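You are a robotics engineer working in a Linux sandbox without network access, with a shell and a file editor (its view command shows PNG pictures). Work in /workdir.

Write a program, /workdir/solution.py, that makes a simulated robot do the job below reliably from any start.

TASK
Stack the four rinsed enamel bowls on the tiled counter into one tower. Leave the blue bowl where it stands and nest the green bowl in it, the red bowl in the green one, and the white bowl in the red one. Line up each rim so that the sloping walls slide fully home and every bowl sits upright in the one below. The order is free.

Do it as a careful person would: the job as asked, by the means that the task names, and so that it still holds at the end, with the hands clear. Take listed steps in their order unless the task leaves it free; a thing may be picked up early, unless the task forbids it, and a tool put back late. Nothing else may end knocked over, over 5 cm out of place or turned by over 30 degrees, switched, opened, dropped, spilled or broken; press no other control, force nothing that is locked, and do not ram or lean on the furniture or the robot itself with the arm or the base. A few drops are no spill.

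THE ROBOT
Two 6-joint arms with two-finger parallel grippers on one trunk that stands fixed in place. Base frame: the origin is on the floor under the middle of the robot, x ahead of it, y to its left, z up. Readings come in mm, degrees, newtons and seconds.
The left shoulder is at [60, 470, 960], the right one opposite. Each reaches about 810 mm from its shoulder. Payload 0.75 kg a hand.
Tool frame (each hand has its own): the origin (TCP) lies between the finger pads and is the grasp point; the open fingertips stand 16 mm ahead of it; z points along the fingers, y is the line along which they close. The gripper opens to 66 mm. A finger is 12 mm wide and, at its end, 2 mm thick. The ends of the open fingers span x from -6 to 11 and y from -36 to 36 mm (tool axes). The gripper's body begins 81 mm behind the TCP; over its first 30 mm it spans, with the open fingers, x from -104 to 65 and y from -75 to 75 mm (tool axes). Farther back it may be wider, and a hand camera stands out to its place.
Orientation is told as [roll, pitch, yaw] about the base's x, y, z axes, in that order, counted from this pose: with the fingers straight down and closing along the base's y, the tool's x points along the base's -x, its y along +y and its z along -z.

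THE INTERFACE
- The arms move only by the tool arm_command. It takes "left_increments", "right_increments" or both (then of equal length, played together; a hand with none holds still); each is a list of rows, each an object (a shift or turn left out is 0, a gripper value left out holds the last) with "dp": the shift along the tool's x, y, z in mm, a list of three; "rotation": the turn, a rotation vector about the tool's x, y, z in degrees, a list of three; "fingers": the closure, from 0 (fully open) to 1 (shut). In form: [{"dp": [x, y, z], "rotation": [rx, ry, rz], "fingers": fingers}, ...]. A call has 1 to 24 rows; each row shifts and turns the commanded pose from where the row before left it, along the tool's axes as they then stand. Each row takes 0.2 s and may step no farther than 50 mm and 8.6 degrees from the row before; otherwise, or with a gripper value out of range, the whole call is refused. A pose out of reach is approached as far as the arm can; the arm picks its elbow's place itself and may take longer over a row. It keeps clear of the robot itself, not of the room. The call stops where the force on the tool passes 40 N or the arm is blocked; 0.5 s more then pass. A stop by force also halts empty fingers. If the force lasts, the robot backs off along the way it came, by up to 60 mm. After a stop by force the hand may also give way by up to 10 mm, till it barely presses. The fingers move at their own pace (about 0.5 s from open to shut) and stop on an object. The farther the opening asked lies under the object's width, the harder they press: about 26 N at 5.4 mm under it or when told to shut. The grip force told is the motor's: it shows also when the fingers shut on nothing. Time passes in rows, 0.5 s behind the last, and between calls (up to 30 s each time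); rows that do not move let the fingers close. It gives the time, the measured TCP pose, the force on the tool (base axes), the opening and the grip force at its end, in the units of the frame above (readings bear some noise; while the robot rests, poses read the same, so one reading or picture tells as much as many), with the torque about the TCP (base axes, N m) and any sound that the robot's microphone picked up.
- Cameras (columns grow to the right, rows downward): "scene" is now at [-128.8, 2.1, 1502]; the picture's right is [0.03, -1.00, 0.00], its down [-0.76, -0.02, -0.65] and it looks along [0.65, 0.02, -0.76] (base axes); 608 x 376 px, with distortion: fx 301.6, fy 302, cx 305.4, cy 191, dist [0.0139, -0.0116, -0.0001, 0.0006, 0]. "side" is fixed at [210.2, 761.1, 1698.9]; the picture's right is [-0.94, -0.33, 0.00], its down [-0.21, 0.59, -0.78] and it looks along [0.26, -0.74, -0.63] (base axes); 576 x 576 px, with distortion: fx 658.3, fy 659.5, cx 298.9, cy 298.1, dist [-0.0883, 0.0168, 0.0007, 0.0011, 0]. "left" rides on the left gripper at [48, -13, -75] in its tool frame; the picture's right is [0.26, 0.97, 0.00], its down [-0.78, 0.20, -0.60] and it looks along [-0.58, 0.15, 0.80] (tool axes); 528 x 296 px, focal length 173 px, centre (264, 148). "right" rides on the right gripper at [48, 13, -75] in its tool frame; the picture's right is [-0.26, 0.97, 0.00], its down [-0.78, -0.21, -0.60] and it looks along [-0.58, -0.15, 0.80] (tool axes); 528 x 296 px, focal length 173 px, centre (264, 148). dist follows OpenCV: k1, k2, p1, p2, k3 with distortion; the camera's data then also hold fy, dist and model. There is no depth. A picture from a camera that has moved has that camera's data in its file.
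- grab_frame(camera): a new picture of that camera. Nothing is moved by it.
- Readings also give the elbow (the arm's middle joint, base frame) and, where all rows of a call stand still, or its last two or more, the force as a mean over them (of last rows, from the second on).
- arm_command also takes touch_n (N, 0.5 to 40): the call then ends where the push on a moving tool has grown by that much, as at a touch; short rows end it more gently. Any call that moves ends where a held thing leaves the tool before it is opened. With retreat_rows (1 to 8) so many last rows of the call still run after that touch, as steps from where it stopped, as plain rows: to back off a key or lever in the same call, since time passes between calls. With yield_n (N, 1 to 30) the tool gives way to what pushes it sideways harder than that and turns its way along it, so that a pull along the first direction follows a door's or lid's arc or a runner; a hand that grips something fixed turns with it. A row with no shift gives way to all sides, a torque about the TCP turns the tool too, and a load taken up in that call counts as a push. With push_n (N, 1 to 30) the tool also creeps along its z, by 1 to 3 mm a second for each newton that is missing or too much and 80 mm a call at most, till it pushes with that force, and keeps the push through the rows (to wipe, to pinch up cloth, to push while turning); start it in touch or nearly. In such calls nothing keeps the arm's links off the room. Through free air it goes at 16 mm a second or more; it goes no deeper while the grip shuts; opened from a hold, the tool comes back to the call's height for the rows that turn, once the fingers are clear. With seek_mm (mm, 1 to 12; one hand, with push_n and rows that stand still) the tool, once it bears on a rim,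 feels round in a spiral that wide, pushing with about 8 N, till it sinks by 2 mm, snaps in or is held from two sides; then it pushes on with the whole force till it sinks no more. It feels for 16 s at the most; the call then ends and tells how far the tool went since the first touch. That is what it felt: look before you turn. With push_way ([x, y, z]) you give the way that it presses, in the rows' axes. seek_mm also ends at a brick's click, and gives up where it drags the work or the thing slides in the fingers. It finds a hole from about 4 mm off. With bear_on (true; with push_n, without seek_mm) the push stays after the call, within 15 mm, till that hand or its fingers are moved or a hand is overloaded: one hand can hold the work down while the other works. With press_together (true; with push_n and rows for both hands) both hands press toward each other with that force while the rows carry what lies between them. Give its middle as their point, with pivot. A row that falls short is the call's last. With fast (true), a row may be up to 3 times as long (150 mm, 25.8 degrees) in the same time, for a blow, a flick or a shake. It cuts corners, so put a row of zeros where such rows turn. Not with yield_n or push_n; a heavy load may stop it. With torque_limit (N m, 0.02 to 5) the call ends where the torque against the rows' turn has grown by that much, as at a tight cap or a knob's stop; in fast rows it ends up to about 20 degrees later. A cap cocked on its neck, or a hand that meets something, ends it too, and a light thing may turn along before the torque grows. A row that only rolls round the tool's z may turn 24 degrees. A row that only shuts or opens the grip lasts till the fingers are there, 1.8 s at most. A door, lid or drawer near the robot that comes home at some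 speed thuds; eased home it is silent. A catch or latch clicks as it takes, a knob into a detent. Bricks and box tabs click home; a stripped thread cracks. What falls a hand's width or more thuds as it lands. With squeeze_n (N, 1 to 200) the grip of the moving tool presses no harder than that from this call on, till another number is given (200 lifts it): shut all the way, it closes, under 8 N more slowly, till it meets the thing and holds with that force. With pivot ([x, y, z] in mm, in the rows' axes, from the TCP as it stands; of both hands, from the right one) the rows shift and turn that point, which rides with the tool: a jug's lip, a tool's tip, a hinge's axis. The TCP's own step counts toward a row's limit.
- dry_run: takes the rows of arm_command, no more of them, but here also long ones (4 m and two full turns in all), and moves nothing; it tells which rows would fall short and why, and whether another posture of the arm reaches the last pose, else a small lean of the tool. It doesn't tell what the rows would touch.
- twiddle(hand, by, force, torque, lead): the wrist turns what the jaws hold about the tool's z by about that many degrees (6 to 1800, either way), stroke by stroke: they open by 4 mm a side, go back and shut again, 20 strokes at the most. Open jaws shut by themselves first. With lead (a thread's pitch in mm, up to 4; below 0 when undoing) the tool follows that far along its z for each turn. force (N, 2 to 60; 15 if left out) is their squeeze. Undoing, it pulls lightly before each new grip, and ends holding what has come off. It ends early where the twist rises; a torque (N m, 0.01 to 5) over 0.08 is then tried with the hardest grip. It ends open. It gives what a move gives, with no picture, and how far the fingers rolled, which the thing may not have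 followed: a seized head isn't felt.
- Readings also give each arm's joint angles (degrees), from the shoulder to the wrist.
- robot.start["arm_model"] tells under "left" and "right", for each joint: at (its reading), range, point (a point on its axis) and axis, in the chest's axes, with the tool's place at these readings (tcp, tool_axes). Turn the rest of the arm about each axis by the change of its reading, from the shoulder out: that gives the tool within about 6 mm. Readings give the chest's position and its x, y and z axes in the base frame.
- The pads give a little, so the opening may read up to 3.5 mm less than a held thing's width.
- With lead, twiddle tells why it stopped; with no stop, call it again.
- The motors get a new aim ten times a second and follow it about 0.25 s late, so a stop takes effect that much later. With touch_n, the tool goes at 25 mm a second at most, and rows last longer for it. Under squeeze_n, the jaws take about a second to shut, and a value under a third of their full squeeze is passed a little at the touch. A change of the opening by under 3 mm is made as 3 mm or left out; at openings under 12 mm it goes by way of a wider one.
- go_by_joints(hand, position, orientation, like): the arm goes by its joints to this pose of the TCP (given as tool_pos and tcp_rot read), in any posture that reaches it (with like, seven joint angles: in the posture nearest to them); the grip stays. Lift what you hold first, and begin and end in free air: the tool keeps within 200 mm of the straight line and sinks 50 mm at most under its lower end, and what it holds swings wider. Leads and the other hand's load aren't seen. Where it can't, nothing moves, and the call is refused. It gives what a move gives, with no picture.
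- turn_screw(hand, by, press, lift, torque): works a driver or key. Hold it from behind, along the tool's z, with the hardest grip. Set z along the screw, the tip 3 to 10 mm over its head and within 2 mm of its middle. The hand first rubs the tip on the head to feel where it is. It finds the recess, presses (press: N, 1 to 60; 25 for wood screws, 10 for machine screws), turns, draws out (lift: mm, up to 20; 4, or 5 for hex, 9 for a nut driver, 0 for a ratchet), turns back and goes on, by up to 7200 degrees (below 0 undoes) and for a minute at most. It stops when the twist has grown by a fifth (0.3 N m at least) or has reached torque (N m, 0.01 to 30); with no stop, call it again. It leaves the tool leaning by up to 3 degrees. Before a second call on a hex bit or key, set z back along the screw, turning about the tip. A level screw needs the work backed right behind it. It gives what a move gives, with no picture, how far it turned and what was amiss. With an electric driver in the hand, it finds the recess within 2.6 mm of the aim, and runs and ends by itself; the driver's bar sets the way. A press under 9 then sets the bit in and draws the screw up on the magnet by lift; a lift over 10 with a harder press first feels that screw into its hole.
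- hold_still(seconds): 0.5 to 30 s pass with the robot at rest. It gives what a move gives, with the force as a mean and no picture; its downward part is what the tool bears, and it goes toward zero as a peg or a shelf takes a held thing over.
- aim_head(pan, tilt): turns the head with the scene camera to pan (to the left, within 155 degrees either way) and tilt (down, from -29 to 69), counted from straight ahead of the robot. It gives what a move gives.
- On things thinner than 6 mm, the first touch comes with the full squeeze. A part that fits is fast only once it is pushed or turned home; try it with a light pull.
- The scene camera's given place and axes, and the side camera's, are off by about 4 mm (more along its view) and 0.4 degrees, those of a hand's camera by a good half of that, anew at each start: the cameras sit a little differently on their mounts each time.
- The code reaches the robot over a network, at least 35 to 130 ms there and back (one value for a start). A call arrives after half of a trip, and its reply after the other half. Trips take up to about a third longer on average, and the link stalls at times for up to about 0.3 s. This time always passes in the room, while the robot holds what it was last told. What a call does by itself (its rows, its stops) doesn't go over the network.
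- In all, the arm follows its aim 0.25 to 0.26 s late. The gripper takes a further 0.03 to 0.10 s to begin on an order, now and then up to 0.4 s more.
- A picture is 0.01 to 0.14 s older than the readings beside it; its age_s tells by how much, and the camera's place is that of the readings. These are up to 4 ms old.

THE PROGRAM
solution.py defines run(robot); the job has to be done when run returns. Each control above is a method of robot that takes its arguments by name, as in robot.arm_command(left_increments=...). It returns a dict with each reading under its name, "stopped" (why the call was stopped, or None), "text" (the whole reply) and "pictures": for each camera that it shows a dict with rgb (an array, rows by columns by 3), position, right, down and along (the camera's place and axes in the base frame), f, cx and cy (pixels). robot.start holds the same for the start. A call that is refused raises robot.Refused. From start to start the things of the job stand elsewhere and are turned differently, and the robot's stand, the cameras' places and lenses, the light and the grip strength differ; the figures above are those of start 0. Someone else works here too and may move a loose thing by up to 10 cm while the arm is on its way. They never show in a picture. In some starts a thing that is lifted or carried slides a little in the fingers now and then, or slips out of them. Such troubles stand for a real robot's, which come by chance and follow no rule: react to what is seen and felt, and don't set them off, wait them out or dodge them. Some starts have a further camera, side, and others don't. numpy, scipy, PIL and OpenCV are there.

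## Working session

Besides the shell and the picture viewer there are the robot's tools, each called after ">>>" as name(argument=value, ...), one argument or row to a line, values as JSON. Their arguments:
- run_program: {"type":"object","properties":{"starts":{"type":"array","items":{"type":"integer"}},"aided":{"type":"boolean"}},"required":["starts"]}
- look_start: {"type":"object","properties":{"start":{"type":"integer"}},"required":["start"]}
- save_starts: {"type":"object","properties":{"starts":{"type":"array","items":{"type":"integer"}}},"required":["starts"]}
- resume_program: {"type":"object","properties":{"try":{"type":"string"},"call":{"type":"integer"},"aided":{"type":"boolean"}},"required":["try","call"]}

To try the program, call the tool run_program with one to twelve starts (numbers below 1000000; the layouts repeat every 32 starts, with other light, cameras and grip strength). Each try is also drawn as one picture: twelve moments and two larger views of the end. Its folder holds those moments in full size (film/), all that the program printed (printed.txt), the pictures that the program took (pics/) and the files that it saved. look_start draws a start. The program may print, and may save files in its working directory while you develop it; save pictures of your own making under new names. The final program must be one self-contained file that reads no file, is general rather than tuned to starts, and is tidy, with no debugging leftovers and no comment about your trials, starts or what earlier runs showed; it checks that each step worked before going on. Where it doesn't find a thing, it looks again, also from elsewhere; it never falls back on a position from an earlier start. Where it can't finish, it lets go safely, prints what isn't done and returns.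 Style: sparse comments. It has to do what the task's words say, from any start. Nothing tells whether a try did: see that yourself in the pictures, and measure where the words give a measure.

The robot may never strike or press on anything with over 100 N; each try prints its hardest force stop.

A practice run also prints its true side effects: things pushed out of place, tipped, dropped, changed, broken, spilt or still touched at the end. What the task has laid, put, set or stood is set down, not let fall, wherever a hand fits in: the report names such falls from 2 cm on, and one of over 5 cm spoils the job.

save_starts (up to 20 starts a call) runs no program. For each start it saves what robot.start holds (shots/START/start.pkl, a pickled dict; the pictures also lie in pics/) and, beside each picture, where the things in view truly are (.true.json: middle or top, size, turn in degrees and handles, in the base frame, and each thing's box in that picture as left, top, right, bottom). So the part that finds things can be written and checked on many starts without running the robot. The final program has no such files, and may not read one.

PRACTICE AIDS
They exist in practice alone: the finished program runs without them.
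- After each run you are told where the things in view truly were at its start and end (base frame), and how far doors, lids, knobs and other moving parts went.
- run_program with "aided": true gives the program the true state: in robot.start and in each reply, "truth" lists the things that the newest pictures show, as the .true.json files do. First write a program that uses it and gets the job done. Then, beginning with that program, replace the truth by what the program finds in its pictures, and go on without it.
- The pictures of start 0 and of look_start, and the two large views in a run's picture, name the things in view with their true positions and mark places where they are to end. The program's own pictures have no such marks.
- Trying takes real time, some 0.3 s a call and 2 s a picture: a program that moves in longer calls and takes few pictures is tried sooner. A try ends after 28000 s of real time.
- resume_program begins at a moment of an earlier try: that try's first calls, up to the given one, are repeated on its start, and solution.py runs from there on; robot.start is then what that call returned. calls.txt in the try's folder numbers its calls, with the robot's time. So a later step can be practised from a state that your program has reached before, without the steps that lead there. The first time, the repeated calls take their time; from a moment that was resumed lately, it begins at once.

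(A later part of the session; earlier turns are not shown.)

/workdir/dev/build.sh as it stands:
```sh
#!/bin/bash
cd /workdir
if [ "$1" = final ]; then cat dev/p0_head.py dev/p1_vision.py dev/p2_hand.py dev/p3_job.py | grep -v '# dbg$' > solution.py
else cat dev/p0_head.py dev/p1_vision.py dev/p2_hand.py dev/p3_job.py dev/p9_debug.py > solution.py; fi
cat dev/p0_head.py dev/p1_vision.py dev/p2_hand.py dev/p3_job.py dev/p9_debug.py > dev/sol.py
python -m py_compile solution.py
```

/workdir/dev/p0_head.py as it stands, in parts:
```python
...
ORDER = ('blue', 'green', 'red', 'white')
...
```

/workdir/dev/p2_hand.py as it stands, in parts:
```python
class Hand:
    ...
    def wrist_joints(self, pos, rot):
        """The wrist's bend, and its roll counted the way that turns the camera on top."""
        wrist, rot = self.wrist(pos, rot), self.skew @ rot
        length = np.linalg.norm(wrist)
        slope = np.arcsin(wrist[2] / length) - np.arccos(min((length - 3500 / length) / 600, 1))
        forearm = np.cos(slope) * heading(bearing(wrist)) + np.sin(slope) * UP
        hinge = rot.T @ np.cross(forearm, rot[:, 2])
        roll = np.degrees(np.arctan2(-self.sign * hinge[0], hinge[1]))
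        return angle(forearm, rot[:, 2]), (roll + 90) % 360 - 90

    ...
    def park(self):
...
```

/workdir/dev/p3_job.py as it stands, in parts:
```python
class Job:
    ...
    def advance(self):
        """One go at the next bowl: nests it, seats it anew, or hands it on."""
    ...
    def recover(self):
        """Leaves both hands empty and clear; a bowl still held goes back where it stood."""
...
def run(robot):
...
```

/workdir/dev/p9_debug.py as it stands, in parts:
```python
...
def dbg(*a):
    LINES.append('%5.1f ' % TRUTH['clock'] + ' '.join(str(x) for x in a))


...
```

```bash
cd /workdir && cat dev/p3_job.py dev/p9_debug.py dev/t_survey.py
```

```text
class Job:
    def __init__(self, robot):
        self.robot = robot
        self.hands = [Hand(robot, side) for side in ('right', 'left')]
        self.level = 1          # bowls in the tower, all of them home
        self.spots = {}         # rim centres of the loose bowls, by the head camera
        self.tower = None       # the same for the tower's top
        self.front = None
        self.facets = {}        # for a bowl, an azimuth that meets a flat
        self.gauges = {}        # for a hand, its skew and its error in height at the tower

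    def head_view(self):
        return View(self.robot.grab_frame(camera='scene')['pictures']['scene'])

    def outlooks(self):
        for hand in self.hands:
            hand.park()
        yield self.head_view()
        for pan in (-25, 25, -5):
            self.robot.aim_head(pan=pan, tilt=42)
            yield self.head_view()
        for hand in self.hands:
            hand.lean = 48.
            for y in (-400, -100):
                hand.move(hand.grip_pose(Rim([480, y * hand.sign, 1160]), -30 * hand.sign))
                view = hand.view()
                hand.park()
                yield view

    def survey(self):
        """Finds the tower and the loose bowls; tells whether the next one lies in the tower."""
        top, colour = ORDER[self.level - 1:self.level + 1]
        top_z = RIM_Z + PITCH * (self.level - 1)
        found = {}
        for view in self.outlooks():
            for name in set(ORDER[self.level - 1:]) - set(found):
                z, depth = (top_z, 61. if self.level == 1 else PITCH) if name == top else (RIM_Z, 61.)
                spot, score = view.find(name, np.array([540, -90, z]), (240, 570), depth)
                dbg('survey', name, spot, '%.2f' % score)  # dbg
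                if score > 0.5:
                    found[name] = spot
            tower = found.get(top, self.tower)
            if colour not in found or tower is None:
                continue
            inside = flat(found[colour] - tower) < 115
            if inside:
                near = np.array([tower[0], tower[1], top_z + PITCH])
                self.tower = view.find(colour, near, 70, PITCH)[0] - PITCH * UP
            elif top in found:
                self.tower = tower
            else:
                continue
            self.front = self.front or view.counter_front(self.tower[1])
            self.spots.update(found)
            self.spots = {name: self.spots[name] for name in ORDER[self.level + inside:]
                          if name in self.spots}
            return inside
        raise Trouble(f'the {top if colour in found else colour} bowl is not found')

    def others(self, colour):
        return [spot for name, spot in self.spots.items() if name != colour]

    def relay_spot(self, colour, taker):
        """A free place on the counter that both hands reach, and how far it is for them."""
        bowls = np.array([self.tower, *self.spots.values()])
        front = min(self.front or np.inf, bowls[:, 0].min() - 45)
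        xs, ys = np.meshgrid(np.arange(front + 46, bowls[:, 0].max() + 1, 4.), np.arange(-250, 251, 4.))
        places = np.c_[xs.ravel(), ys.ravel(), np.full(xs.size, RIM_Z)]
        room = np.min([flat(places - top) for top in [self.tower, *self.others(colour)]], 0)
        far = np.max([hand.distance(places) for hand in self.hands], 0)
        cost = (np.maximum(far, 0.5 * far + 335) + 1.5 * np.maximum(172 - room, 0)
                + 1e3 * (room < 158) + 0.6 * np.maximum(front + 62 - places[:, 0], 0))
        best = cost.argmin()
        return places[best], far[best] if room[best] >= 158 else np.inf

    def plan(self, colour):
        """The hand that takes the bowl, and where it hands it on if it can't reach the tower."""
        def stretch(hand):
            return max(hand.distance(self.spots[colour]), hand.distance(self.tower))

        hand = min(self.hands, key=stretch)
        giver = min(self.hands, key=lambda hand: hand.distance(self.spots[colour]))
        taker = min(self.hands, key=lambda hand: hand.distance(self.tower))
        if stretch(hand) > FAR and giver is not taker:
            spot, far = self.relay_spot(colour, taker)
            if max(far, taker.distance(self.tower)) < stretch(hand) - 15:
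                return giver, spot
        if stretch(hand) > FAR + 50:
            raise Trouble(f'the {colour} bowl or the tower is out of reach')
        return hand, None

    def inspect(self, hand, colour, height, level):
        """Measures the tower's top rim, expected so far over the last bowl that is home."""
        centre = self.tower + height * UP
        azimuth = hand.best_azimuth(self.tower + PITCH * UP, self.others(colour))
        pos, rot = hand.grip_pose(Rim(self.tower), azimuth)
        hand.move((pos + 110 * UP, rot), (pos + 70 * UP, rot))
        return hand.look(colour, Rim(centre), 60, level)

    def gauge(self, hand):
        """Measures the tower before a bowl goes in, to compare with afterwards."""
        base = self.inspect(hand, ORDER[self.level - 1], 0., True)
        error = base.centre[2] - self.tower[2]
        if self.level > 1 and hand in self.gauges and error > self.gauges[hand][1] + 9:
            self.level -= 1
            self.tower = self.tower - PITCH * UP
            raise Trouble(f'the {ORDER[self.level]} bowl has come up again')
        self.gauges[hand] = hand.skew, error
        return base.centre

    def is_home(self, hand, colour):
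        hand.skew, error = self.gauges[hand]
        rim = self.inspect(hand, colour, PITCH + error, False)
        pitch, tilt = rim.centre[2] - error - self.tower[2], angle(rim.normal, UP)
        dbg('INSPECT', colour, 'pitch %.1f tilt %.1f' % (pitch, tilt), dbg_tower())  # dbg
        return abs(pitch - PITCH) < 6.5 and tilt < 5, rim

    def pinch(self, hand, colour, rim, obstacles, level=True, depth=GRIP_DEPTH):
        """Grips the wall on one of its flats, and gives the rim as it was measured."""
        hand.fingers(40)
        for _ in range(5):
            azimuth = hand.best_azimuth(rim.centre, obstacles, self.facets.get(colour), 2.)
            pos, rot = hand.grip_pose(rim, azimuth, depth)
            hand.move((pos + 90 * UP, rot), (pos + 48 * UP, rot))
            before, rim = rim, hand.look(colour, rim, 120, level)
            if flat(rim.centre - before.centre) > 30:
                continue
            pos, rot = hand.grip_pose(rim, azimuth, depth)
            hand.move((pos + 30 * UP, rot), (pos, rot), step=15)
            before, rim = rim, hand.look(colour, rim, 40, level)
            pos, rot = hand.grip_pose(rim, azimuth, depth)
            hand.settle(pos, rot)
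            miss = hand.pose()[0] - pos
            dbg('grip', colour, 'az %.0f' % azimuth, 'miss', miss, dbg_joints(hand))  # dbg
            if flat(rim.centre - before.centre) < 20 and flat(miss) < 9 and abs(miss[2]) < 4:
                hand.fingers(0)
                dbg('pinch gap', hand.gap())  # dbg
                if 1.5 < hand.gap() < 4.2:
                    pos, rot = hand.pose()
                    hand.load = Rim(rot.T @ (rim.centre - pos), rot.T @ rim.normal)
                    self.facets[colour] = azimuth
                    return rim
                self.facets[colour] = azimuth + FACET / 2
                hand.fingers(40)
            hand.withdraw(60)
        raise Trouble(f'no firm grip on the {colour} bowl')

    def carry(self, hand, colour, start, goal, azimuth, height):
        """Lifts the bowl, sees that it holds, and brings it over the goal."""
        hand.move(hand.carry_pose(start + 48 * UP, self.facets[colour]), step=14)
        hand.check_load(colour)
        lifted, over = (np.array([at[0], at[1], height]) for at in (start, goal))
        hand.move(hand.carry_pose(lifted, self.facets[colour]), hand.carry_pose(over, azimuth), step=28)
        hand.check_load(colour)

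    def lower(self, hand, centre, azimuth, twists=()):
        """Lowers the bowl to centre and presses lightly, twisting it to and fro."""
        hand.move(*(hand.carry_pose(centre + rise * UP, azimuth) for rise in (60, 38)), step=14)
        lag = hand.pose()[0] - hand.aim[0]
        dbg('lag', lag, hand.state[hand.side + '_force'], dbg_joints(hand))  # dbg
        if lag[2] > 20:
            raise Trouble('the bowl met something on its way down')
        centre = centre - lag * [1, 1, 0]
        path = [(20, 0), (5, 0), (-12, 0)] + [(-12, twist) for twist in twists]
        hand.move(*(hand.carry_pose(centre + rise * UP, azimuth + twist, 10) for rise, twist in path),
                  step=7, degrees=3.5)

    def set_down(self, hand, colour, spot, azimuth):
        self.lower(hand, spot, azimuth)
        for _ in range(3):
            if hand.pose()[0][2] - hand.aim[0][2] > 10:
                break
            hand.move((hand.aim[0] - 6 * UP, hand.skew.T @ hand.aim[1]))
        dbg('set down lag', hand.pose()[0] - hand.aim[0])  # dbg
        self.facets[colour] = azimuth
        hand.let_go()

    def tower_shift(self, hand):
        """How far the tower has been moved, as the head sees it under the held bowl."""
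        pos, rot = hand.pose()
        held = Rim(pos + rot @ hand.load.centre, rot @ hand.load.normal)
        bowl = np.vstack([held.ring(np.arange(0, 360, 20.), *ring) for ring in PROFILE])
        corners = np.vstack([np.eye(3), -np.eye(3)])
        balls = [pos + rot @ ball[:3] + ball[3] * corners for ball in HAND_BALLS]
        view = self.head_view()
        view.clear *= 1 - view.shadow([bowl, np.vstack(balls[1:]), balls[0]], 3)
        top, depth = ORDER[self.level - 1], 61. if self.level == 1 else PITCH
        here = view.find(top, self.tower, 6, depth)[1]
        spot, score = view.find(top, self.tower, 120, depth)
        dbg('tower check %.2f %.2f' % (here, score), spot - self.tower)  # dbg
        return spot - self.tower if score > max(here + 0.25, 0.5) else np.zeros(3)

    def nest(self, hand, colour, start, base):
        """Brings the held bowl into the tower, turning it between tries till its flats line up."""
        below, home = ORDER[self.level - 1], base + PITCH * UP
        facet = self.facets.get(below)
        azimuth = hand.best_azimuth(home, self.others(colour), facet)
        self.carry(hand, colour, start, home, azimuth, home[2] + 85)
        hand.skew = self.gauges[hand][0]
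        for further in (20, 10, 20, 5, 20, None):
            shift = self.tower_shift(hand)
            if shift.any():
                self.tower, home = self.tower + shift, home + shift
                if hand.distance(home) > FAR + 20:
                    raise Trouble('the tower was moved out of reach')
                azimuth = hand.best_azimuth(home, self.others(colour))
                hand.move(hand.carry_pose(home + 85 * UP, azimuth), step=28)
            self.lower(hand, home, azimuth, (6, -6, 3, 0))
            rim = hand.check_load(colour)
            dbg('SEAT', colour, 'az %.0f' % azimuth, rim.centre - home, 'tilt %.1f' % angle(rim.normal, UP), 'lag', hand.pose()[0] - hand.aim[0], hand.state[hand.side + '_force'], dbg_tower())  # dbg
            if rim.centre[2] - home[2] < 6.5 or further is None:
                break
            home = home + (rim.centre - home) * [0.7, 0.7, 0]
            after = hand.best_azimuth(home, self.others(colour), azimuth + further, 2.)
            hand.move(*(hand.carry_pose(home + rise * UP, azimuth) for rise in (40, 75)),
                      hand.carry_pose(home + 80 * UP, after), step=14)
            hand.check_load(colour)
            azimuth = after
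        self.facets[colour] = azimuth
        hand.let_go()

    def advance(self):
        """One go at the next bowl: nests it, seats it anew, or hands it on."""
        colour = ORDER[self.level]
        if self.survey():
            hand = min(self.gauges or self.hands, key=lambda hand: hand.distance(self.tower))
            self.gauges.setdefault(hand, (np.eye(3), -5.))
            hand.lean = lean_for(hand.distance(self.tower))
        else:
            hand, relay = self.plan(colour)
            spot, goal = self.spots[colour], self.tower if relay is None else relay
            hand.lean = lean_for(max(hand.distance(spot), hand.distance(goal)))
            dbg('PLAN', colour, hand.side, 'lean %.0f' % hand.lean, 'dist %.0f' % hand.distance(goal), 'relay', relay, 'front', self.front)  # dbg
            base = self.gauge(hand) if relay is None else None
            obstacles = [self.tower, *self.others(colour)]
            start = self.pinch(hand, colour, Rim(spot), obstacles).centre
            self.origin = start, self.facets[colour]
            if relay is not None:
                relay[2] = start[2]
                azimuth = hand.best_azimuth(relay, obstacles)
                self.carry(hand, colour, start, relay, azimuth, self.tower[2] + 100)
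                self.set_down(hand, colour, relay, azimuth)
                return
            self.nest(hand, colour, start, base)
        for _ in range(3):
            home, rim = self.is_home(hand, colour)
            if home:
                self.spots.pop(colour, None)
                self.tower = self.tower + PITCH * UP
                self.level += 1
                return
            base = np.r_[rim.centre[:2], self.tower[2] + self.gauges[hand][1]]
            depth = np.clip(rim.centre[2] - base[2] - RIM_R * np.sin(np.radians(angle(rim.normal, UP))) - 3,
                            10, GRIP_DEPTH)
            start = self.pinch(hand, colour, rim, self.others(colour), False, depth).centre
            self.facets[ORDER[self.level - 1]] = self.facets[colour] + FACET / 2
            self.nest(hand, colour, start, base)

    def recover(self):
        """Leaves both hands empty and clear; a bowl still held goes back where it stood."""
        for hand in self.hands:
            if hand.load is not None and hand.gap() > 1.5:
                colour = ORDER[self.level]
                spot, azimuth = self.origin
                pos, rot = hand.pose()
                height = self.tower[2] + 100
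                hand.move((np.r_[pos[:2], max(pos[2], height)], rot),
                          hand.carry_pose(np.r_[spot[:2], height], azimuth), step=20)
                hand.check_load(colour)
                self.set_down(hand, colour, spot, azimuth)
            elif not hand.parked:
                hand.load = None
                hand.fingers(30)
                hand.withdraw(70)
                hand.fingers(40)


def lean_for(distance):
    return np.interp(distance, (620, 700), (35, 48))


def run(robot):
    job = Job(robot)
    robot.aim_head(pan=-5, tilt=42)
    trouble = 'too many tries'
    for _ in range(20):
        try:
            job.recover() if trouble != 'too many tries' else None
            trouble = 'too many tries'
            if job.level == len(ORDER):
                break
            job.advance()
        except (Trouble, robot.Refused) as error:
            trouble = error
            dbg('TROUBLE', error)  # dbg
    for hand in job.hands:
        hand.park()
    if job.level < len(ORDER):
        print(f'Not nested: {", ".join(ORDER[job.level:])} ({trouble}).')
    else:
        print('All four bowls are nested.')


import pickle, traceback
np.set_printoptions(precision=1, suppress=True, linewidth=250)
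LOG = []; LINES = []; TRUTH = {'t': [], 'clock': 0}


def dbg(*a):
    LINES.append('%5.1f ' % TRUTH['clock'] + ' '.join(str(x) for x in a))


def dbg_axis(t):
    g = np.array(t['centre']); y = np.radians(t['yaw']); g[:2] -= 2.2 * np.array([np.cos(y), np.sin(y)]); return g + [0, 0, 30]


def dbg_near(p):
    T = [t for t in TRUTH['t'] if 'bowl' in t['name'] and 'centre' in t]
    return min(T, key=lambda t: np.linalg.norm((dbg_axis(t) - p - [0, 0, 6]) * [1, 1, 2])) if T else None


def dbg_tower():
    T = [t for t in TRUTH['t'] if 'bowl' in t['name']]
    C = sorted([t for t in T if 'centre' in t], key=lambda t: t['centre'][2])
    if not C: return ''
    return 'TRUE ' + ' '.join('(%.0f,%.0f,%.0f t%d y%d)' % (*dbg_axis(t), t['tilt'], t['yaw'] % 40) for t in C if flat(dbg_axis(t) - dbg_axis(C[-1])) < 100)


def dbg_joints(hand):
    return 'd %.0f J %s' % (np.linalg.norm(hand.wrist(*hand.pose())), np.array(hand.state[hand.side + '_joint angles'][4:]))


def dbg_look(hand, colour, guess, rim):
    LOG[-1].update(colour=colour, guess=(guess.centre, guess.normal), skew=hand.skew, rim=rim and (rim.centre, rim.normal))
    if rim is None: return dbg('  look', len(LOG) - 1, colour, 'NONE')
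    t = dbg_near(rim.centre); pos, rot = hand.pose()
    tip = pos + rot @ FINGERTIP - rim.centre
    dbg('  look', len(LOG) - 1, colour, 'vs guess', rim.centre - guess.centre, 'n', np.degrees(rim.normal[:2]), 'sup %.0f' % rim.support, 'tipdepth %.1f' % -(tip @ rim.normal), 'gap', hand.gap(),
        *(('| vs true', rim.centre - dbg_axis(t), 'tilt', t['tilt'], 'yaw', t['yaw'] % 40) if t else ()))


class Proxy:
    def __init__(s, r): s.r = r; s.start = r.start; s.Refused = r.Refused; s.last = r.start
    def __getattr__(s, name):
        def call(**k):
            out = getattr(s.r, name)(**k)
            if name == 'grab_frame':
                TRUTH['t'] = out.get('truth') or []
                LOG.append(dict(cam=k['camera'], pic=out['pictures'][k['camera']], truth=TRUTH['t'], state={a: b for a, b in s.last.items() if a not in ('pictures', 'truth', 'text')}))
            else:
                s.last = out; TRUTH['clock'] = out.get('clock', TRUTH['clock'])
            return out
        return call


real_run = run


def run(robot):
    try:
        real_run(Proxy(robot))
    except Exception:
        dbg(traceback.format_exc()); print(traceback.format_exc())
    finally:
        open('notes.txt', 'w').write('\n'.join(LINES) + '\n')
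        pickle.dump(LOG, open('log.pkl', 'wb'))
import sys,time; sys.path.insert(0,'dev')
from sol import *
from cs import truth
import ik
class Rb: pass
for s in range(24):
    d=pickle.load(open(f'shots/{s}/start.pkl','rb')); T=truth(s)
    t0=time.time(); v=View(d['pictures']['scene']); out=[]
    for c in ORDER:
        p,sc=v.find(c,np.array([540,-90,RIM_Z]),(240,570)); out.append('%s %s %.2f'%(c[0],np.round(p[:2]-T[c]),sc))
    r=Rb(); r.start=d; j=Job(r); j.front=v.counter_front(T['blue'][1])
    j.tower=np.r_[T['blue'],RIM_Z]; j.spots={c:np.r_[T[c],RIM_Z] for c in ORDER[1:]}
    print(s,' '.join(out),'front',j.front,'%.1fs'%(time.time()-t0))
    out=[]
    for c in ORDER[1:]:
        for k in range(2):
            h,rel=j.plan(c); goal=j.tower+PITCH*UP if rel is None else rel
            h.lean=lean_for(max(h.distance(j.spots[c]),h.distance(goal)))
            o=c[0]+h.side[0].upper()+' b%.0f'%h.lean
            for p,obs in ((j.spots[c],[j.tower,*j.others(c)]),(goal,j.others(c)+([] if rel is None else [j.tower]))):
                az=h.best_azimuth(p,obs); pose=h.grip_pose(Rim(p),az)
                o+=' [%.0f d%.0f %.0f %.0f]'%(h.sign*(az-bearing(p-h.shoulder)),np.linalg.norm(h.wrist(*pose)),*h.wrist_joints(*pose))
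                assert abs(abs(ik.ik(h.side,*pose)[3])-abs(h.wrist_joints(*pose)[1]))<1 or h.wrist_joints(*pose)[1]>180
            out.append(o+('' if rel is None else ' relay%s'%rel[:2]))
            if rel is None: break
            j.spots[c]=rel
        del j.spots[c]; j.tower=j.tower+PITCH*UP
    print('    ',' '.join(out))
```

```bash
cd /workdir && python - <<'E'
import re
p='dev/p2_hand.py'; s=open(p).read()
s=s.replace("np.arctan2(-self.sign * hinge[0], hinge[1])","np.arctan2(self.sign * hinge[0], hinge[1])")
open(p,'w').write(s)
p='dev/p3_job.py'; s=open(p).read()
s=s.replace("""        self.gauges = {}        # for a hand, its skew and its error in height at the tower
""","""        self.gauges = {}        # for a hand, its skew and its error in height at the tower
        self.origin = None      # where the held bowl stood, and the azimuth of the grip
""")
s=s[:s.index("def run(robot):")]+'''def run(robot):
    job = Job(robot)
    robot.aim_head(pan=-5, tilt=42)
    troubles = []
    for _ in range(20):
        try:
            job.advance()
        except (Trouble, robot.Refused) as trouble:
            dbg('TROUBLE', trouble)  # dbg
            troubles.append(trouble)
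            job.recover()
        if job.level == len(ORDER):
            break
    for hand in job.hands:
        hand.park()
    if job.level < len(ORDER):
        print(f'Not nested: {", ".join(ORDER[job.level:])}.', *troubles[-1:])
    else:
        print('All four bowls are nested.')
'''
open(p,'w').write(s)
E
dev/build.sh && python dev/t_survey.py 2>&1 | grep -v front
```

```text
     gR b41 [-46 d441 37 105] [-46 d522 46 114] rL b38 [-46 d418 36 109] [-46 d518 48 119] wR b41 [-46 d400 34 101] [-46 d533 50 118]
     gR b46 [-46 d372 33 85] [-46 d541 46 109] rL b35 [-46 d401 37 114] [-46 d445 40 116] relay[476.  90.] rR b48 [-46 d542 44 106] [-46 d543 47 109] wR b46 [-46 d329 33 82] [-46 d551 50 113]
     gR b35 [-46 d419 38 115] [-46 d455 40 117] relay[480. -78.] gL b48 [-46 d534 43 104] [-68 d560 36 151] rL b48 [-46 d365 33 80] [-47 d564 49 113] wR b35 [-46 d359 35 112] [-46 d455 40 117] relay[480. -78.] wL b48 [-46 d534 43 104] [-56 d565 45 129]
     gR b46 [-46 d330 33 83] [-46 d540 46 110] rL b46 [-46 d356 33 85] [-46 d544 48 112] wR b46 [-46 d275 34 82] [-46 d550 50 114]
     gR b42 [-46 d374 33 95] [-46 d527 46 113] rL b42 [-46 d435 36 101] [-46 d533 48 115] wR b42 [-46 d353 33 93] [-46 d538 50 116]
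     gR b35 [-46 d414 38 114] [-46 d451 40 116] relay[474. -78.] gL b48 [-46 d531 42 103] [-46 d549 46 108] rL b48 [-46 d493 39 97] [-46 d554 48 110] wR b35 [-46 d372 36 113] [-46 d451 40 116] relay[474. -78.] wL b48 [-46 d531 42 103] [-46 d559 50 112]
     gR b42 [-48 d519 42 115] [-46 d457 37 104] relay[ 530. -106.] gL b48 [-56 d581 44 129] [-70 d572 38 156] rL b48 [-46 d407 34 85] [-56 d571 45 129] wR b35 [-46 d407 37 114] [-46 d473 42 118] relay[ 530. -106.] wL b48 [-56 d581 44 129] [-56 d576 47 131]
     gR b39 [-46 d322 33 101] [-46 d516 46 116] rL b35 [-46 d422 38 114] [-46 d509 49 122] wR b39 [-46 d335 33 102] [-46 d527 51 119]
     gR b41 [-46 d457 38 105] [-46 d524 46 114] rL b35 [-46 d436 39 116] [-46 d507 49 122] wR b41 [-46 d437 36 103] [-46 d535 50 117]
     gR b41 [-46 d330 33 95] [-46 d524 46 114] rL b48 [-46 d329 33 77] [-49 d564 48 116] wR b41 [-46 d328 33 95] [-46 d535 50 117]
     gR b35 [-46 d398 37 114] [-46 d498 46 120] rL b36 [-46 d391 36 112] [-46 d510 49 121] wR b35 [-46 d351 35 112] [-46 d510 51 123]
     gR b40 [-46 d493 41 111] [-46 d520 46 115] rL b36 [-46 d431 38 113] [-46 d513 49 121] wR b40 [-46 d431 36 105] [-46 d531 50 118]
     gR b47 [-46 d435 35 92] [-46 d542 46 109] rL b45 [-46 d439 36 96] [-46 d541 48 112] wR b47 [-46 d399 34 87] [-46 d552 50 113]
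     gR b36 [-46 d415 37 112] [-46 d501 44 118] relay[490. -14.] gL b46 [-46 d497 40 101] [-46 d540 46 109] rL b46 [-46 d415 34 90] [-46 d545 48 111] wR b36 [-46 d367 35 110] [-46 d501 44 118] relay[490. -14.] wL b46 [-46 d497 40 101] [-46 d551 50 113]
     gR b45 [-60 d328 19 119] [-46 d535 46 111] rL b35 [-46 d392 36 113] [-46 d464 45 120] wR b45 [-46 d231 38 87] [-46 d546 50 114]
     gR b48 [-46 d311 33 76] [-46 d549 46 108] rL b36 [-46 d291 35 108] [-46 d513 49 121] wR b48 [-46 d255 36 76] [-46 d558 50 112]
     gR b43 [-47 d447 36 103] [-46 d528 46 113] rL b45 [-46 d295 33 85] [-46 d541 48 113] wR b43 [-46 d308 33 91] [-46 d539 50 116]
     gR b37 [-46 d412 36 110] [-46 d504 44 117] relay[486.  -2.] gL b48 [-46 d482 38 95] [-46 d550 46 108] rL b48 [-46 d419 35 86] [-46 d554 48 110] wR b37 [-46 d364 34 108] [-46 d504 44 117] relay[486.  -2.] wL b48 [-46 d482 38 95] [-46 d559 50 112]
     gR b35 [-46 d400 37 114] [-46 d444 40 116] relay[482. -98.] gL b48 [-46 d551 45 107] [-48 d510 40 105] rL b42 [-46 d413 35 100] [-46 d531 48 115] wR b35 [-46 d465 41 117] [-46 d444 40 116] relay[482. -98.] wL b48 [-46 d551 45 107] [-46 d522 46 107]
     gR b48 [-46 d451 36 91] [-46 d561 48 110] rL b35 [-46 d444 40 116] [-46 d442 39 116] relay[482. 102.] rR b48 [-46 d554 46 108] [-48 d564 48 115] wR b48 [-46 d336 33 78] [-56 d566 45 129]
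     gR b46 [-46 d334 33 83] [-46 d540 46 109] rL b37 [-46 d330 34 107] [-46 d514 49 120] wR b46 [-46 d319 33 82] [-46 d551 50 113]
     gR b45 [-46 d322 33 85] [-46 d536 46 110] rL b36 [-46 d305 35 110] [-46 d511 49 121] wR b45 [-46 d305 33 84] [-46 d547 50 114]
     gR b36 [-46 d466 41 116] [-46 d500 44 118] relay[528. -54.] gL b48 [-46 d546 44 106] [-56 d566 42 127] rL b48 [-46 d392 34 83] [-56 d571 45 129] wR b36 [-46 d473 41 116] [-46 d500 44 118] relay[528. -54.] wL b48 [-46 d546 44 106] [-56 d576 47 131]
     gR b48 [-46 d449 36 90] [-46 d558 48 110] rL b46 [-46 d416 34 91] [-46 d545 48 112] wR b48 [-46 d309 34 76] [-51 d564 48 121]
```

>>> run_program(
  starts=[0,7,10,2],
  aided=true,
)

```text
start 0: the program ran to its end; ended at 626 s after 470 calls; force stops 0; side effects: none; picture: runs/009_start0/film.png
truly, at the start (base frame, mm): enamel bowl middle [559.0, -184.0, 951.0], turned 112.0 degrees; enamel bowl top [505.0, 12.0, 924.0], turned -97.0 degrees; enamel bowl middle [559.0, 261.0, 951.0], turned -165.0 degrees; enamel bowl top [560.0, -186.0, 924.0], turned 112.0 degrees; enamel bowl middle [591.0, -481.0, 951.0], turned -54.0 degrees; enamel bowl top [561.0, 262.0, 924.0], turned -165.0 degrees; enamel bowl middle [505.0, 10.0, 951.0], turned -97.0 degrees; stove oven dial middle [390.0, 657.0, 833.0], turned to 0.0 degrees (shut 0.0, open 260.0)
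truly, at the end (base frame, mm): enamel bowl middle [503.0, 27.0, 966.0], turned 114.0 degrees; enamel bowl top [504.0, 25.0, 924.0], turned -86.0 degrees; enamel bowl middle [-163.0, 846.0, 31.0], turned 39.0 degrees; enamel bowl top [503.0, 25.0, 940.0], turned 114.0 degrees; enamel bowl middle [591.0, -481.0, 951.0], turned -54.0 degrees; pink dish cloth middle [387.0, -734.0, 921.0], its own corners [[283.0, -636.0, 921.0], [287.0, -833.0, 921.0], [486.0, -829.0, 921.0], [481.0, -632.0, 921.0]], 100% lying open; stove oven dial middle [390.0, 657.0, 833.0], turned to 0.0 degrees (shut 0.0, open 260.0)
truly, parts that move: stove oven dial turns from 0 (shut) to 260 (open) degrees: 0 at the start, 0 to 0 on the way, 0 at the end; stove front right knob turns from 0 (shut) to 160 (open) degrees: 0 at the start, 0 to 0 on the way, 0 at the end; left hot plate heat dial turns from 210 (shut) to 0 (open) degrees: 210 at the start, 210 to 210 on the way, 210 at the end; blender speed dial turns from 0 (shut) to 110 (open) degrees: 0 at the start, 0 to 0 on the way, 0 at the end; dish cabinet left drawer slides from 0 (shut) to 312 (open) mm: 0 at the start, 0 to 0 on the way, 0 at the end; right hot plate heat dial turns from 210 (shut) to 0 (open) degrees: 210 at the start, 210 to 210 on the way, 210 at the end; dish cabinet right drawer slides from 0 (shut) to 312 (open) mm: 0 at the start, 0 to 0 on the way, 0 at the end
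Not nested: red, white. the red bowl is not seen where it was

start 7: the program ran to its end; ended at 539 s after 403 calls; force stops 0; side effects: none; picture: runs/009_start7/film.png
truly, at the start (base frame, mm): enamel bowl middle [404.0, -203.0, 951.0], turned -78.0 degrees; enamel bowl top [484.0, 16.0, 924.0], turned 19.0 degrees; enamel bowl middle [545.0, 240.0, 951.0], turned 165.0 degrees; enamel bowl top [404.0, -201.0, 924.0], turned -78.0 degrees; enamel bowl middle [510.0, -506.0, 951.0], turned -105.0 degrees; enamel bowl top [547.0, 239.0, 924.0], turned 165.0 degrees; enamel bowl middle [486.0, 17.0, 951.0], turned 19.0 degrees; stove oven dial middle [290.0, 658.0, 833.0], turned to 0.0 degrees (shut 0.0, open 260.0); left hot plate heat dial middle [639.0, -160.0, 959.0], turned to 210.0 degrees (shut 210.0, open 0.0); right hot plate heat dial middle [639.0, -380.0, 959.0], turned to 210.0 degrees (shut 210.0, open 0.0)
truly, at the end (base frame, mm): enamel bowl middle [472.0, 24.0, 966.0], turned -87.0 degrees; enamel bowl top [472.0, 27.0, 924.0], turned 33.0 degrees; enamel bowl middle [470.0, 28.0, 981.0], turned 153.0 degrees; enamel bowl top [472.0, 27.0, 939.0], turned -87.0 degrees; enamel bowl middle [483.0, 31.0, 1011.0], turned -31.0 degrees; enamel bowl top [472.0, 27.0, 954.0], turned 153.0 degrees; pink dish cloth middle [287.0, -734.0, 921.0], its own corners [[183.0, -636.0, 921.0], [187.0, -833.0, 921.0], [386.0, -829.0, 921.0], [381.0, -632.0, 921.0]], 100% lying open; stove oven dial middle [290.0, 658.0, 833.0], turned to 0.0 degrees (shut 0.0, open 260.0); right hot plate heat dial middle [639.0, -380.0, 959.0], turned to 210.0 degrees (shut 210.0, open 0.0)
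truly, parts that move: stove oven dial turns from 0 (shut) to 260 (open) degrees: 0 at the start, 0 to 0 on the way, 0 at the end; left hot plate heat dial turns from 210 (shut) to 0 (open) degrees: 210 at the start, 210 to 210 on the way, 210 at the end; right hot plate heat dial turns from 210 (shut) to 0 (open) degrees: 210 at the start, 210 to 210 on the way, 210 at the end; stove front right knob turns from 0 (shut) to 160 (open) degrees: 0 at the start, 0 to 0 on the way, 0 at the end; blender speed dial turns from 0 (shut) to 110 (open) degrees: 0 at the start, 0 to 0 on the way, 0 at the end; dish cabinet left drawer slides from 0 (shut) to 312 (open) mm: 0 at the start, 0 to 0 on the way, 0 at the end; dish cabinet right drawer slides from 0 (shut) to 312 (open) mm: 0 at the start, 0 to 0 on the way, 0 at the end
Not nested: white. the red bowl is not seen where it was

start 10: the program ran to its end; ended at 357 s after 262 calls; force stops 0; side effects: none; picture: runs/009_start10/film.png
truly, at the start (base frame, mm): enamel bowl middle [512.0, -227.0, 951.0], turned -12.0 degrees; enamel bowl top [463.0, -6.0, 924.0], turned -148.0 degrees; enamel bowl middle [504.0, 229.0, 951.0], turned -121.0 degrees; enamel bowl top [510.0, -226.0, 924.0], turned -12.0 degrees; enamel bowl middle [515.0, -443.0, 951.0], turned -138.0 degrees; enamel bowl top [505.0, 231.0, 924.0], turned -121.0 degrees; enamel bowl middle [461.0, -7.0, 951.0], turned -148.0 degrees; stove oven dial middle [290.0, 657.0, 833.0], turned to 0.0 degrees (shut 0.0, open 260.0); left hot plate heat dial middle [639.0, -160.0, 959.0], turned to 210.0 degrees (shut 210.0, open 0.0); right hot plate heat dial middle [638.0, -380.0, 959.0], turned to 210.0 degrees (shut 210.0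, open 0.0)
truly, at the end (base frame, mm): enamel bowl middle [473.0, -6.0, 966.0], turned 4.0 degrees; enamel bowl top [471.0, -7.0, 924.0], turned -156.0 degrees; enamel bowl middle [469.0, -7.0, 981.0], turned -156.0 degrees; enamel bowl top [471.0, -7.0, 939.0], turned 4.0 degrees; enamel bowl middle [515.0, -443.0, 951.0], turned -138.0 degrees; enamel bowl top [471.0, -7.0, 954.0], turned -156.0 degrees; pink dish cloth middle [287.0, -734.0, 921.0], its own corners [[183.0, -636.0, 921.0], [187.0, -833.0, 921.0], [386.0, -829.0, 921.0], [381.0, -632.0, 921.0]], 100% lying open; stove oven dial middle [290.0, 657.0, 833.0], turned to 0.0 degrees (shut 0.0, open 260.0); right hot plate heat dial middle [638.0, -380.0, 959.0], turned to 210.0 degrees (shut 210.0, open 0.0)
truly, parts that move: stove oven dial turns from 0 (shut) to 260 (open) degrees: 0 at the start, 0 to 0 on the way, 0 at the end; left hot plate heat dial turns from 210 (shut) to 0 (open) degrees: 210 at the start, 210 to 210 on the way, 210 at the end; right hot plate heat dial turns from 210 (shut) to 0 (open) degrees: 210 at the start, 210 to 210 on the way, 210 at the end; stove front right knob turns from 0 (shut) to 160 (open) degrees: 0 at the start, 0 to 0 on the way, 0 at the end; blender speed dial turns from 0 (shut) to 110 (open) degrees: 0 at the start, 0 to 0 on the way, 0 at the end; dish cabinet left drawer slides from 0 (shut) to 312 (open) mm: 0 at the start, 0 to 0 on the way, 0 at the end; dish cabinet right drawer slides from 0 (shut) to 312 (open) mm: 0 at the start, 0 to 0 on the way, 0 at the end
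Not nested: white. the white bowl is not seen where it was

start 2: the program ran to its end; ended at 422 s after 330 calls; force stops 0; side effects: none; picture: runs/009_start2/film.png
truly, at the start (base frame, mm): enamel bowl middle [543.0, -241.0, 951.0], turned 128.0 degrees; enamel bowl top [617.0, 25.0, 924.0], turned -6.0 degrees; enamel bowl middle [508.0, 230.0, 951.0], turned -153.0 degrees; enamel bowl top [544.0, -243.0, 924.0], turned 128.0 degrees; enamel bowl middle [529.0, -478.0, 951.0], turned 11.0 degrees; enamel bowl top [510.0, 231.0, 924.0], turned -153.0 degrees; stove oven dial middle [390.0, 657.0, 833.0], turned to 0.0 degrees (shut 0.0, open 260.0); enamel bowl middle [619.0, 25.0, 951.0], turned -6.0 degrees
truly, at the end (base frame, mm): enamel bowl middle [631.0, 16.0, 966.0], turned -135.0 degrees; enamel bowl top [632.0, 18.0, 924.0], turned -15.0 degrees; enamel bowl middle [631.0, 16.0, 981.0], turned -135.0 degrees; enamel bowl top [632.0, 18.0, 939.0], turned -135.0 degrees; enamel bowl middle [632.0, 19.0, 998.0], turned 105.0 degrees; enamel bowl top [632.0, 18.0, 954.0], turned -135.0 degrees; pink dish cloth middle [387.0, -734.0, 921.0], its own corners [[283.0, -636.0, 921.0], [287.0, -833.0, 921.0], [486.0, -829.0, 921.0], [481.0, -632.0, 921.0]], 100% lying open; stove oven dial middle [390.0, 657.0, 833.0], turned to 0.0 degrees (shut 0.0, open 260.0); stove front right knob middle [391.0, 814.0, 833.0], turned to 0.0 degrees (shut 0.0, open 160.0)
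truly, parts that move: stove oven dial turns from 0 (shut) to 260 (open) degrees: 0 at the start, 0 to 0 on the way, 0 at the end; stove front right knob turns from 0 (shut) to 160 (open) degrees: 0 at the start, 0 to 0 on the way, 0 at the end; left hot plate heat dial turns from 210 (shut) to 0 (open) degrees: 210 at the start, 210 to 210 on the way, 210 at the end; right hot plate heat dial turns from 210 (shut) to 0 (open) degrees: 210 at the start, 210 to 210 on the way, 210 at the end; dish cabinet right drawer slides from 0 (shut) to 312 (open) mm: 0 at the start, 0 to 0 on the way, 0 at the end; blender speed dial turns from 0 (shut) to 110 (open) degrees: 0 at the start, 0 to 0 on the way, 0 at the end; dish cabinet left drawer slides from 0 (shut) to 312 (open) mm: 0 at the start, 0 to 0 on the way, 0 at the end
All four bowls are nested.
```

```bash
cd /workdir && head -70 runs/009_start0/notes.txt | cut -c1-220
```

```text
  7.4 survey green [ 570.6 -192.6  981. ] 0.96
  7.4 survey blue [513.9   7.3 981. ] 0.74
  7.4 survey red [572.6 260.4 981. ] 0.95
  7.4 survey white [ 597.6 -489.4  981. ] 0.96
  7.4 PLAN green right lean 41 dist 659 relay None front 436.0
 11.6   look 1 blue vs guess [-8.6  2.3 -8.6] n [1.5 0.5] sup 85 tipdepth -68.7 gap 65.9 | vs true [-0.  -2.6 -8.6] tilt 0 yaw 23.0
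 14.9   look 2 green vs guess [-10.    6.3  -5.4] n [-0.3 -0.6] sup 78 tipdepth -33.2 gap 40.0 | vs true [ 0.8 -0.3 -5.4] tilt 0 yaw 32.0
 16.6   look 3 green vs guess [-0.7  2.9  1.8] n [-0.5  1. ] sup 61 tipdepth 8.1 gap 40.0 | vs true [-0.2  2.1 -3.8] tilt 0 yaw 32.0
 17.6 grip green az -17 miss [ 1. -2.  0.] d 441 J [ 36.9  36.2 105.7]
 18.7 pinch gap 3.2
 20.1   look 4 green vs guess [ -1.3 -10.2  -0.5] n [3.2 0.5] sup 69 tipdepth 15.6 gap 3.2 | vs true [ 1.9  1.6 -4.5] tilt 3 yaw 22.0
 22.6   look 5 green vs guess [-0.1  0.4 -0.2] n [0.9 0.3] sup 64 tipdepth 15.9 gap 3.2 | vs true [ 1.8 -0.8 -4.7] tilt 1 yaw 1.0
 22.6 tower check 0.93 0.94 [18. -3.  0.]
 24.2 lag [ 1.1 -0.6  3.6] [1.4, 1.9, 5.2] d 539 J [ 26.6  50.7 119.6]
 28.6   look 7 green vs guess [-1.1 -1.6  5. ] n [-4.3  1.2] sup 56 tipdepth 17.1 gap 3.2 | vs true [-1.7  1.3 -3.5] tilt 3 yaw 1.0
 28.6 SEAT green az 1 [-3.1  6.1 20.3] tilt 4.4 lag [-0.9  6.1 25.5] [-3.8, -1.8, 10.4] TRUE (507,15,982 t2 y23) (506,15,1013 t3 y1)
 31.3   look 8 green vs guess [ 0.7 -0.  -3.3] n [ 3.2 -0.7] sup 66 tipdepth 16.7 gap 3.2 | vs true [ 3.1 -1.4 -3. ] tilt 5 yaw 21.0
 31.3 tower check 0.81 0.81 [19.3  3.3  0. ]
 32.9 lag [ 2.8 -0.8  1.3] [3.3, 3.9, 4.8] d 540 J [  5.6  39.9 153.8]
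 37.3   look 10 green vs guess [-0.9 -0.2  2.7] n [-2.6  0.7] sup 61 tipdepth 16.8 gap 3.2 | vs true [-0.2  0.  -2.2] tilt 1 yaw 21.0
 37.3 SEAT green az -19 [-2.1  5.3  6.7] tilt 2.7 lag [ 1.4  4.4 15.2] [3.8, 4.3, 8.6] TRUE (504,19,982 t2 y21) (503,20,998 t1 y21)
 39.8   look 11 green vs guess [ 0.1 -0.2 -2.1] n [3.3 0.6] sup 64 tipdepth 17.3 gap 3.2 | vs true [ 2.1 -0.1 -3.5] tilt 5 yaw 30.0
 39.8 tower check 0.62 0.62 [8.  8.4 0. ]
 41.5 lag [  1.3   1.1 -20.3] [16.5, 18.2, 0.7] d 531 J [ 21.4  40.2 132.1]
 45.8   look 13 green vs guess [0.  0.  2.1] n [-2.1  1.3] sup 61 tipdepth 17.0 gap 3.2 | vs true [-0.7  1.6 -3.2] tilt 1 yaw 30.0
 45.8 SEAT green az -8 [-0.7  2.3  6.7] tilt 2.4 lag [ 0.5  3.2 15.9] [5.2, 4.2, 11.2] TRUE (504,19,982 t2 y29) (504,19,999 t1 y30)
 48.6   look 14 green vs guess [-0.3 -0.3 -2.1] n [1.5 0.3] sup 57 tipdepth 16.2 gap 3.2 | vs true [ 1.2  0.6 -4.6] tilt 3 yaw 10.0
 48.6 tower check 0.86 0.87 [14.  3.  0.]
 50.2 lag [1.3 0.2 4.2] [2.5, 1.1, 4.8] d 538 J [42.9 54.5 99.7]
 54.7   look 16 green vs guess [-0.4 -0.7  3.8] n [-3.5 -1.6] sup 54 tipdepth 17.6 gap 3.2 | vs true [-2.4  0.3 -4.6] tilt 3 yaw 10.0
 54.7 SEAT green az 12 [-1.3  3.8 18.3] tilt 3.8 lag [ 0.7  4.  24.4] [4.6, 1.8, 14.0] TRUE (504,23,981 t0 y30) (504,23,1012 t3 y10)
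 57.1   look 17 green vs guess [ 0.2 -0.1 -2.6] n [2.2 0.9] sup 59 tipdepth 17.1 gap 3.2 | vs true [ 1.6  0.4 -4.4] tilt 3 yaw 15.0
 57.1 tower check 0.90 0.90 [14.7  6.   0. ]
 58.7 lag [ 1.2 -1.1 -4.9] [8.8, 7.1, 3.1] d 541 J [46.9 59.2 93.2]
 63.1   look 19 green vs guess [-0.7 -2.2  2.7] n [-3.4 -1.5] sup 52 tipdepth 17.8 gap 3.2 | vs true [-2.4  0.  -4.6] tilt 3 yaw 13.0
 63.1 SEAT green az 17 [ 1.7  2.9 17.3] tilt 3.7 lag [ 3.9  3.8 24.2] [10.8, 6.5, 16.9] TRUE (507,25,981 t2 y26) (507,25,1011 t3 y13)
 65.9   look 20 green vs guess [ 1.1  1.1 -2.3] n [3.8 1.5] sup 57 tipdepth 17.6 gap 3.2 | vs true [ 2.5  1.  -4. ] tilt 5 yaw 34.0
 65.9 tower check 0.43 0.43 [10. 14.  0.]
 67.5 lag [  2.5   0.3 -18.8] [15.0, 15.5, 1.5] d 524 J [ 36.   38.2 115.9]
 71.8   look 22 green vs guess [ 0.5 -0.6 -0.9] n [-2.1  0.6] sup 55 tipdepth 14.5 gap 3.2 | vs true [-1.9  2.4 -3.6] tilt 1 yaw 34.0
 71.8 SEAT green az -3 [-1.6  2.8  4.3] tilt 2.2 lag [ 0.4  3.6 16.5] [5.7, 6.3, 9.4] TRUE (504,25,981 t1 y34) (504,25,997 t1 y34)
 78.5   look 23 green vs guess [-7.8 16.2 -0.8] n [-0.5  0.5] sup 78 tipdepth -55.0 gap 40.3 | vs true [ 2.2 -1.5 -7.7] tilt 0 yaw 34.0
 78.5 INSPECT green pitch 14.2 tilt 0.7 TRUE (504,25,981 t0 y34) (504,25,996 t0 y34)
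 82.3 survey green [511.1  20.7 996. ] 0.99
 82.3 survey red [573.2 260.6 981. ] 0.95
 82.3 survey white [ 597.4 -490.   981. ] 0.96
 82.3 PLAN red left lean 38 dist 637 relay None front 436.0
 86.2   look 25 green vs guess [-10.3   1.7   3.1] n [5.3 5.4] sup 78 tipdepth -46.8 gap 65.9 | vs true [-3.1 -2.6  3.1] tilt 0 yaw 34.0
 89.7   look 26 red vs guess [-7.7  9.8 10. ] n [-2.6  0.5] sup 64 tipdepth -18.6 gap 40.0 | vs true [ 4.4  8.9 10. ] tilt 0 yaw 35.0
 91.5   look 27 red vs guess [0.9 2.4 1.5] n [ 0.7 -3. ] sup 32 tipdepth 13.5 gap 40.0 | vs true [ 3.8 11.6  9.2] tilt 0 yaw 35.0
 94.0 grip red az 24 miss [ 0.6 -0.2 -0.9] d 429 J [ 35.1  42.2 108.2]
 95.1 pinch gap 3.6
 96.5   look 28 red vs guess [  7.9 -15.6  -1.2] n [0.8 3.6] sup 48 tipdepth 13.4 gap 3.6 | vs true [5.6 9.4 8.8] tilt 3 yaw 21.0
 99.0 TROUBLE stopped in row 6 (left hand): the held thing left the tool; the commanded pose is now the measured one
105.1 survey green [511.1  20.7 996. ] 0.99
105.1 survey red [ 360. -672.  981.] 0.45
105.1 survey white [ 597.4 -490.   981. ] 0.96
106.5 survey red [ 359.  -653.9  981. ] 0.35
108.3 survey red [ 304.  -296.2  981. ] 0.13
109.7 survey red [ 360. -672.  981.] 0.45
113.4 survey red [ 344.3 -464.9  981. ] 0.50
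119.7 survey red [ 347.6 -285.8  981. ] 0.56
119.7 PLAN red right lean 43 dist 667 relay None front 436.0
123.7   look 35 green vs guess [-7.6  2.2 -8.7] n [0.7 0.9] sup 72 tipdepth -72.5 gap 40.3 | vs true [-0.4 -2.1 -8.7] tilt 0 yaw 34.0
127.6   look 36 red NONE
127.6 TROUBLE the red bowl is not seen where it was
134.4 survey green [510.9  21.  996. ] 0.99
134.4 survey red [ 360. -672.  981.] 0.45
134.4 survey white [ 597.1 -489.7  981. ] 0.96
135.8 survey red [ 356.8 -643.9  981. ] 0.36
```

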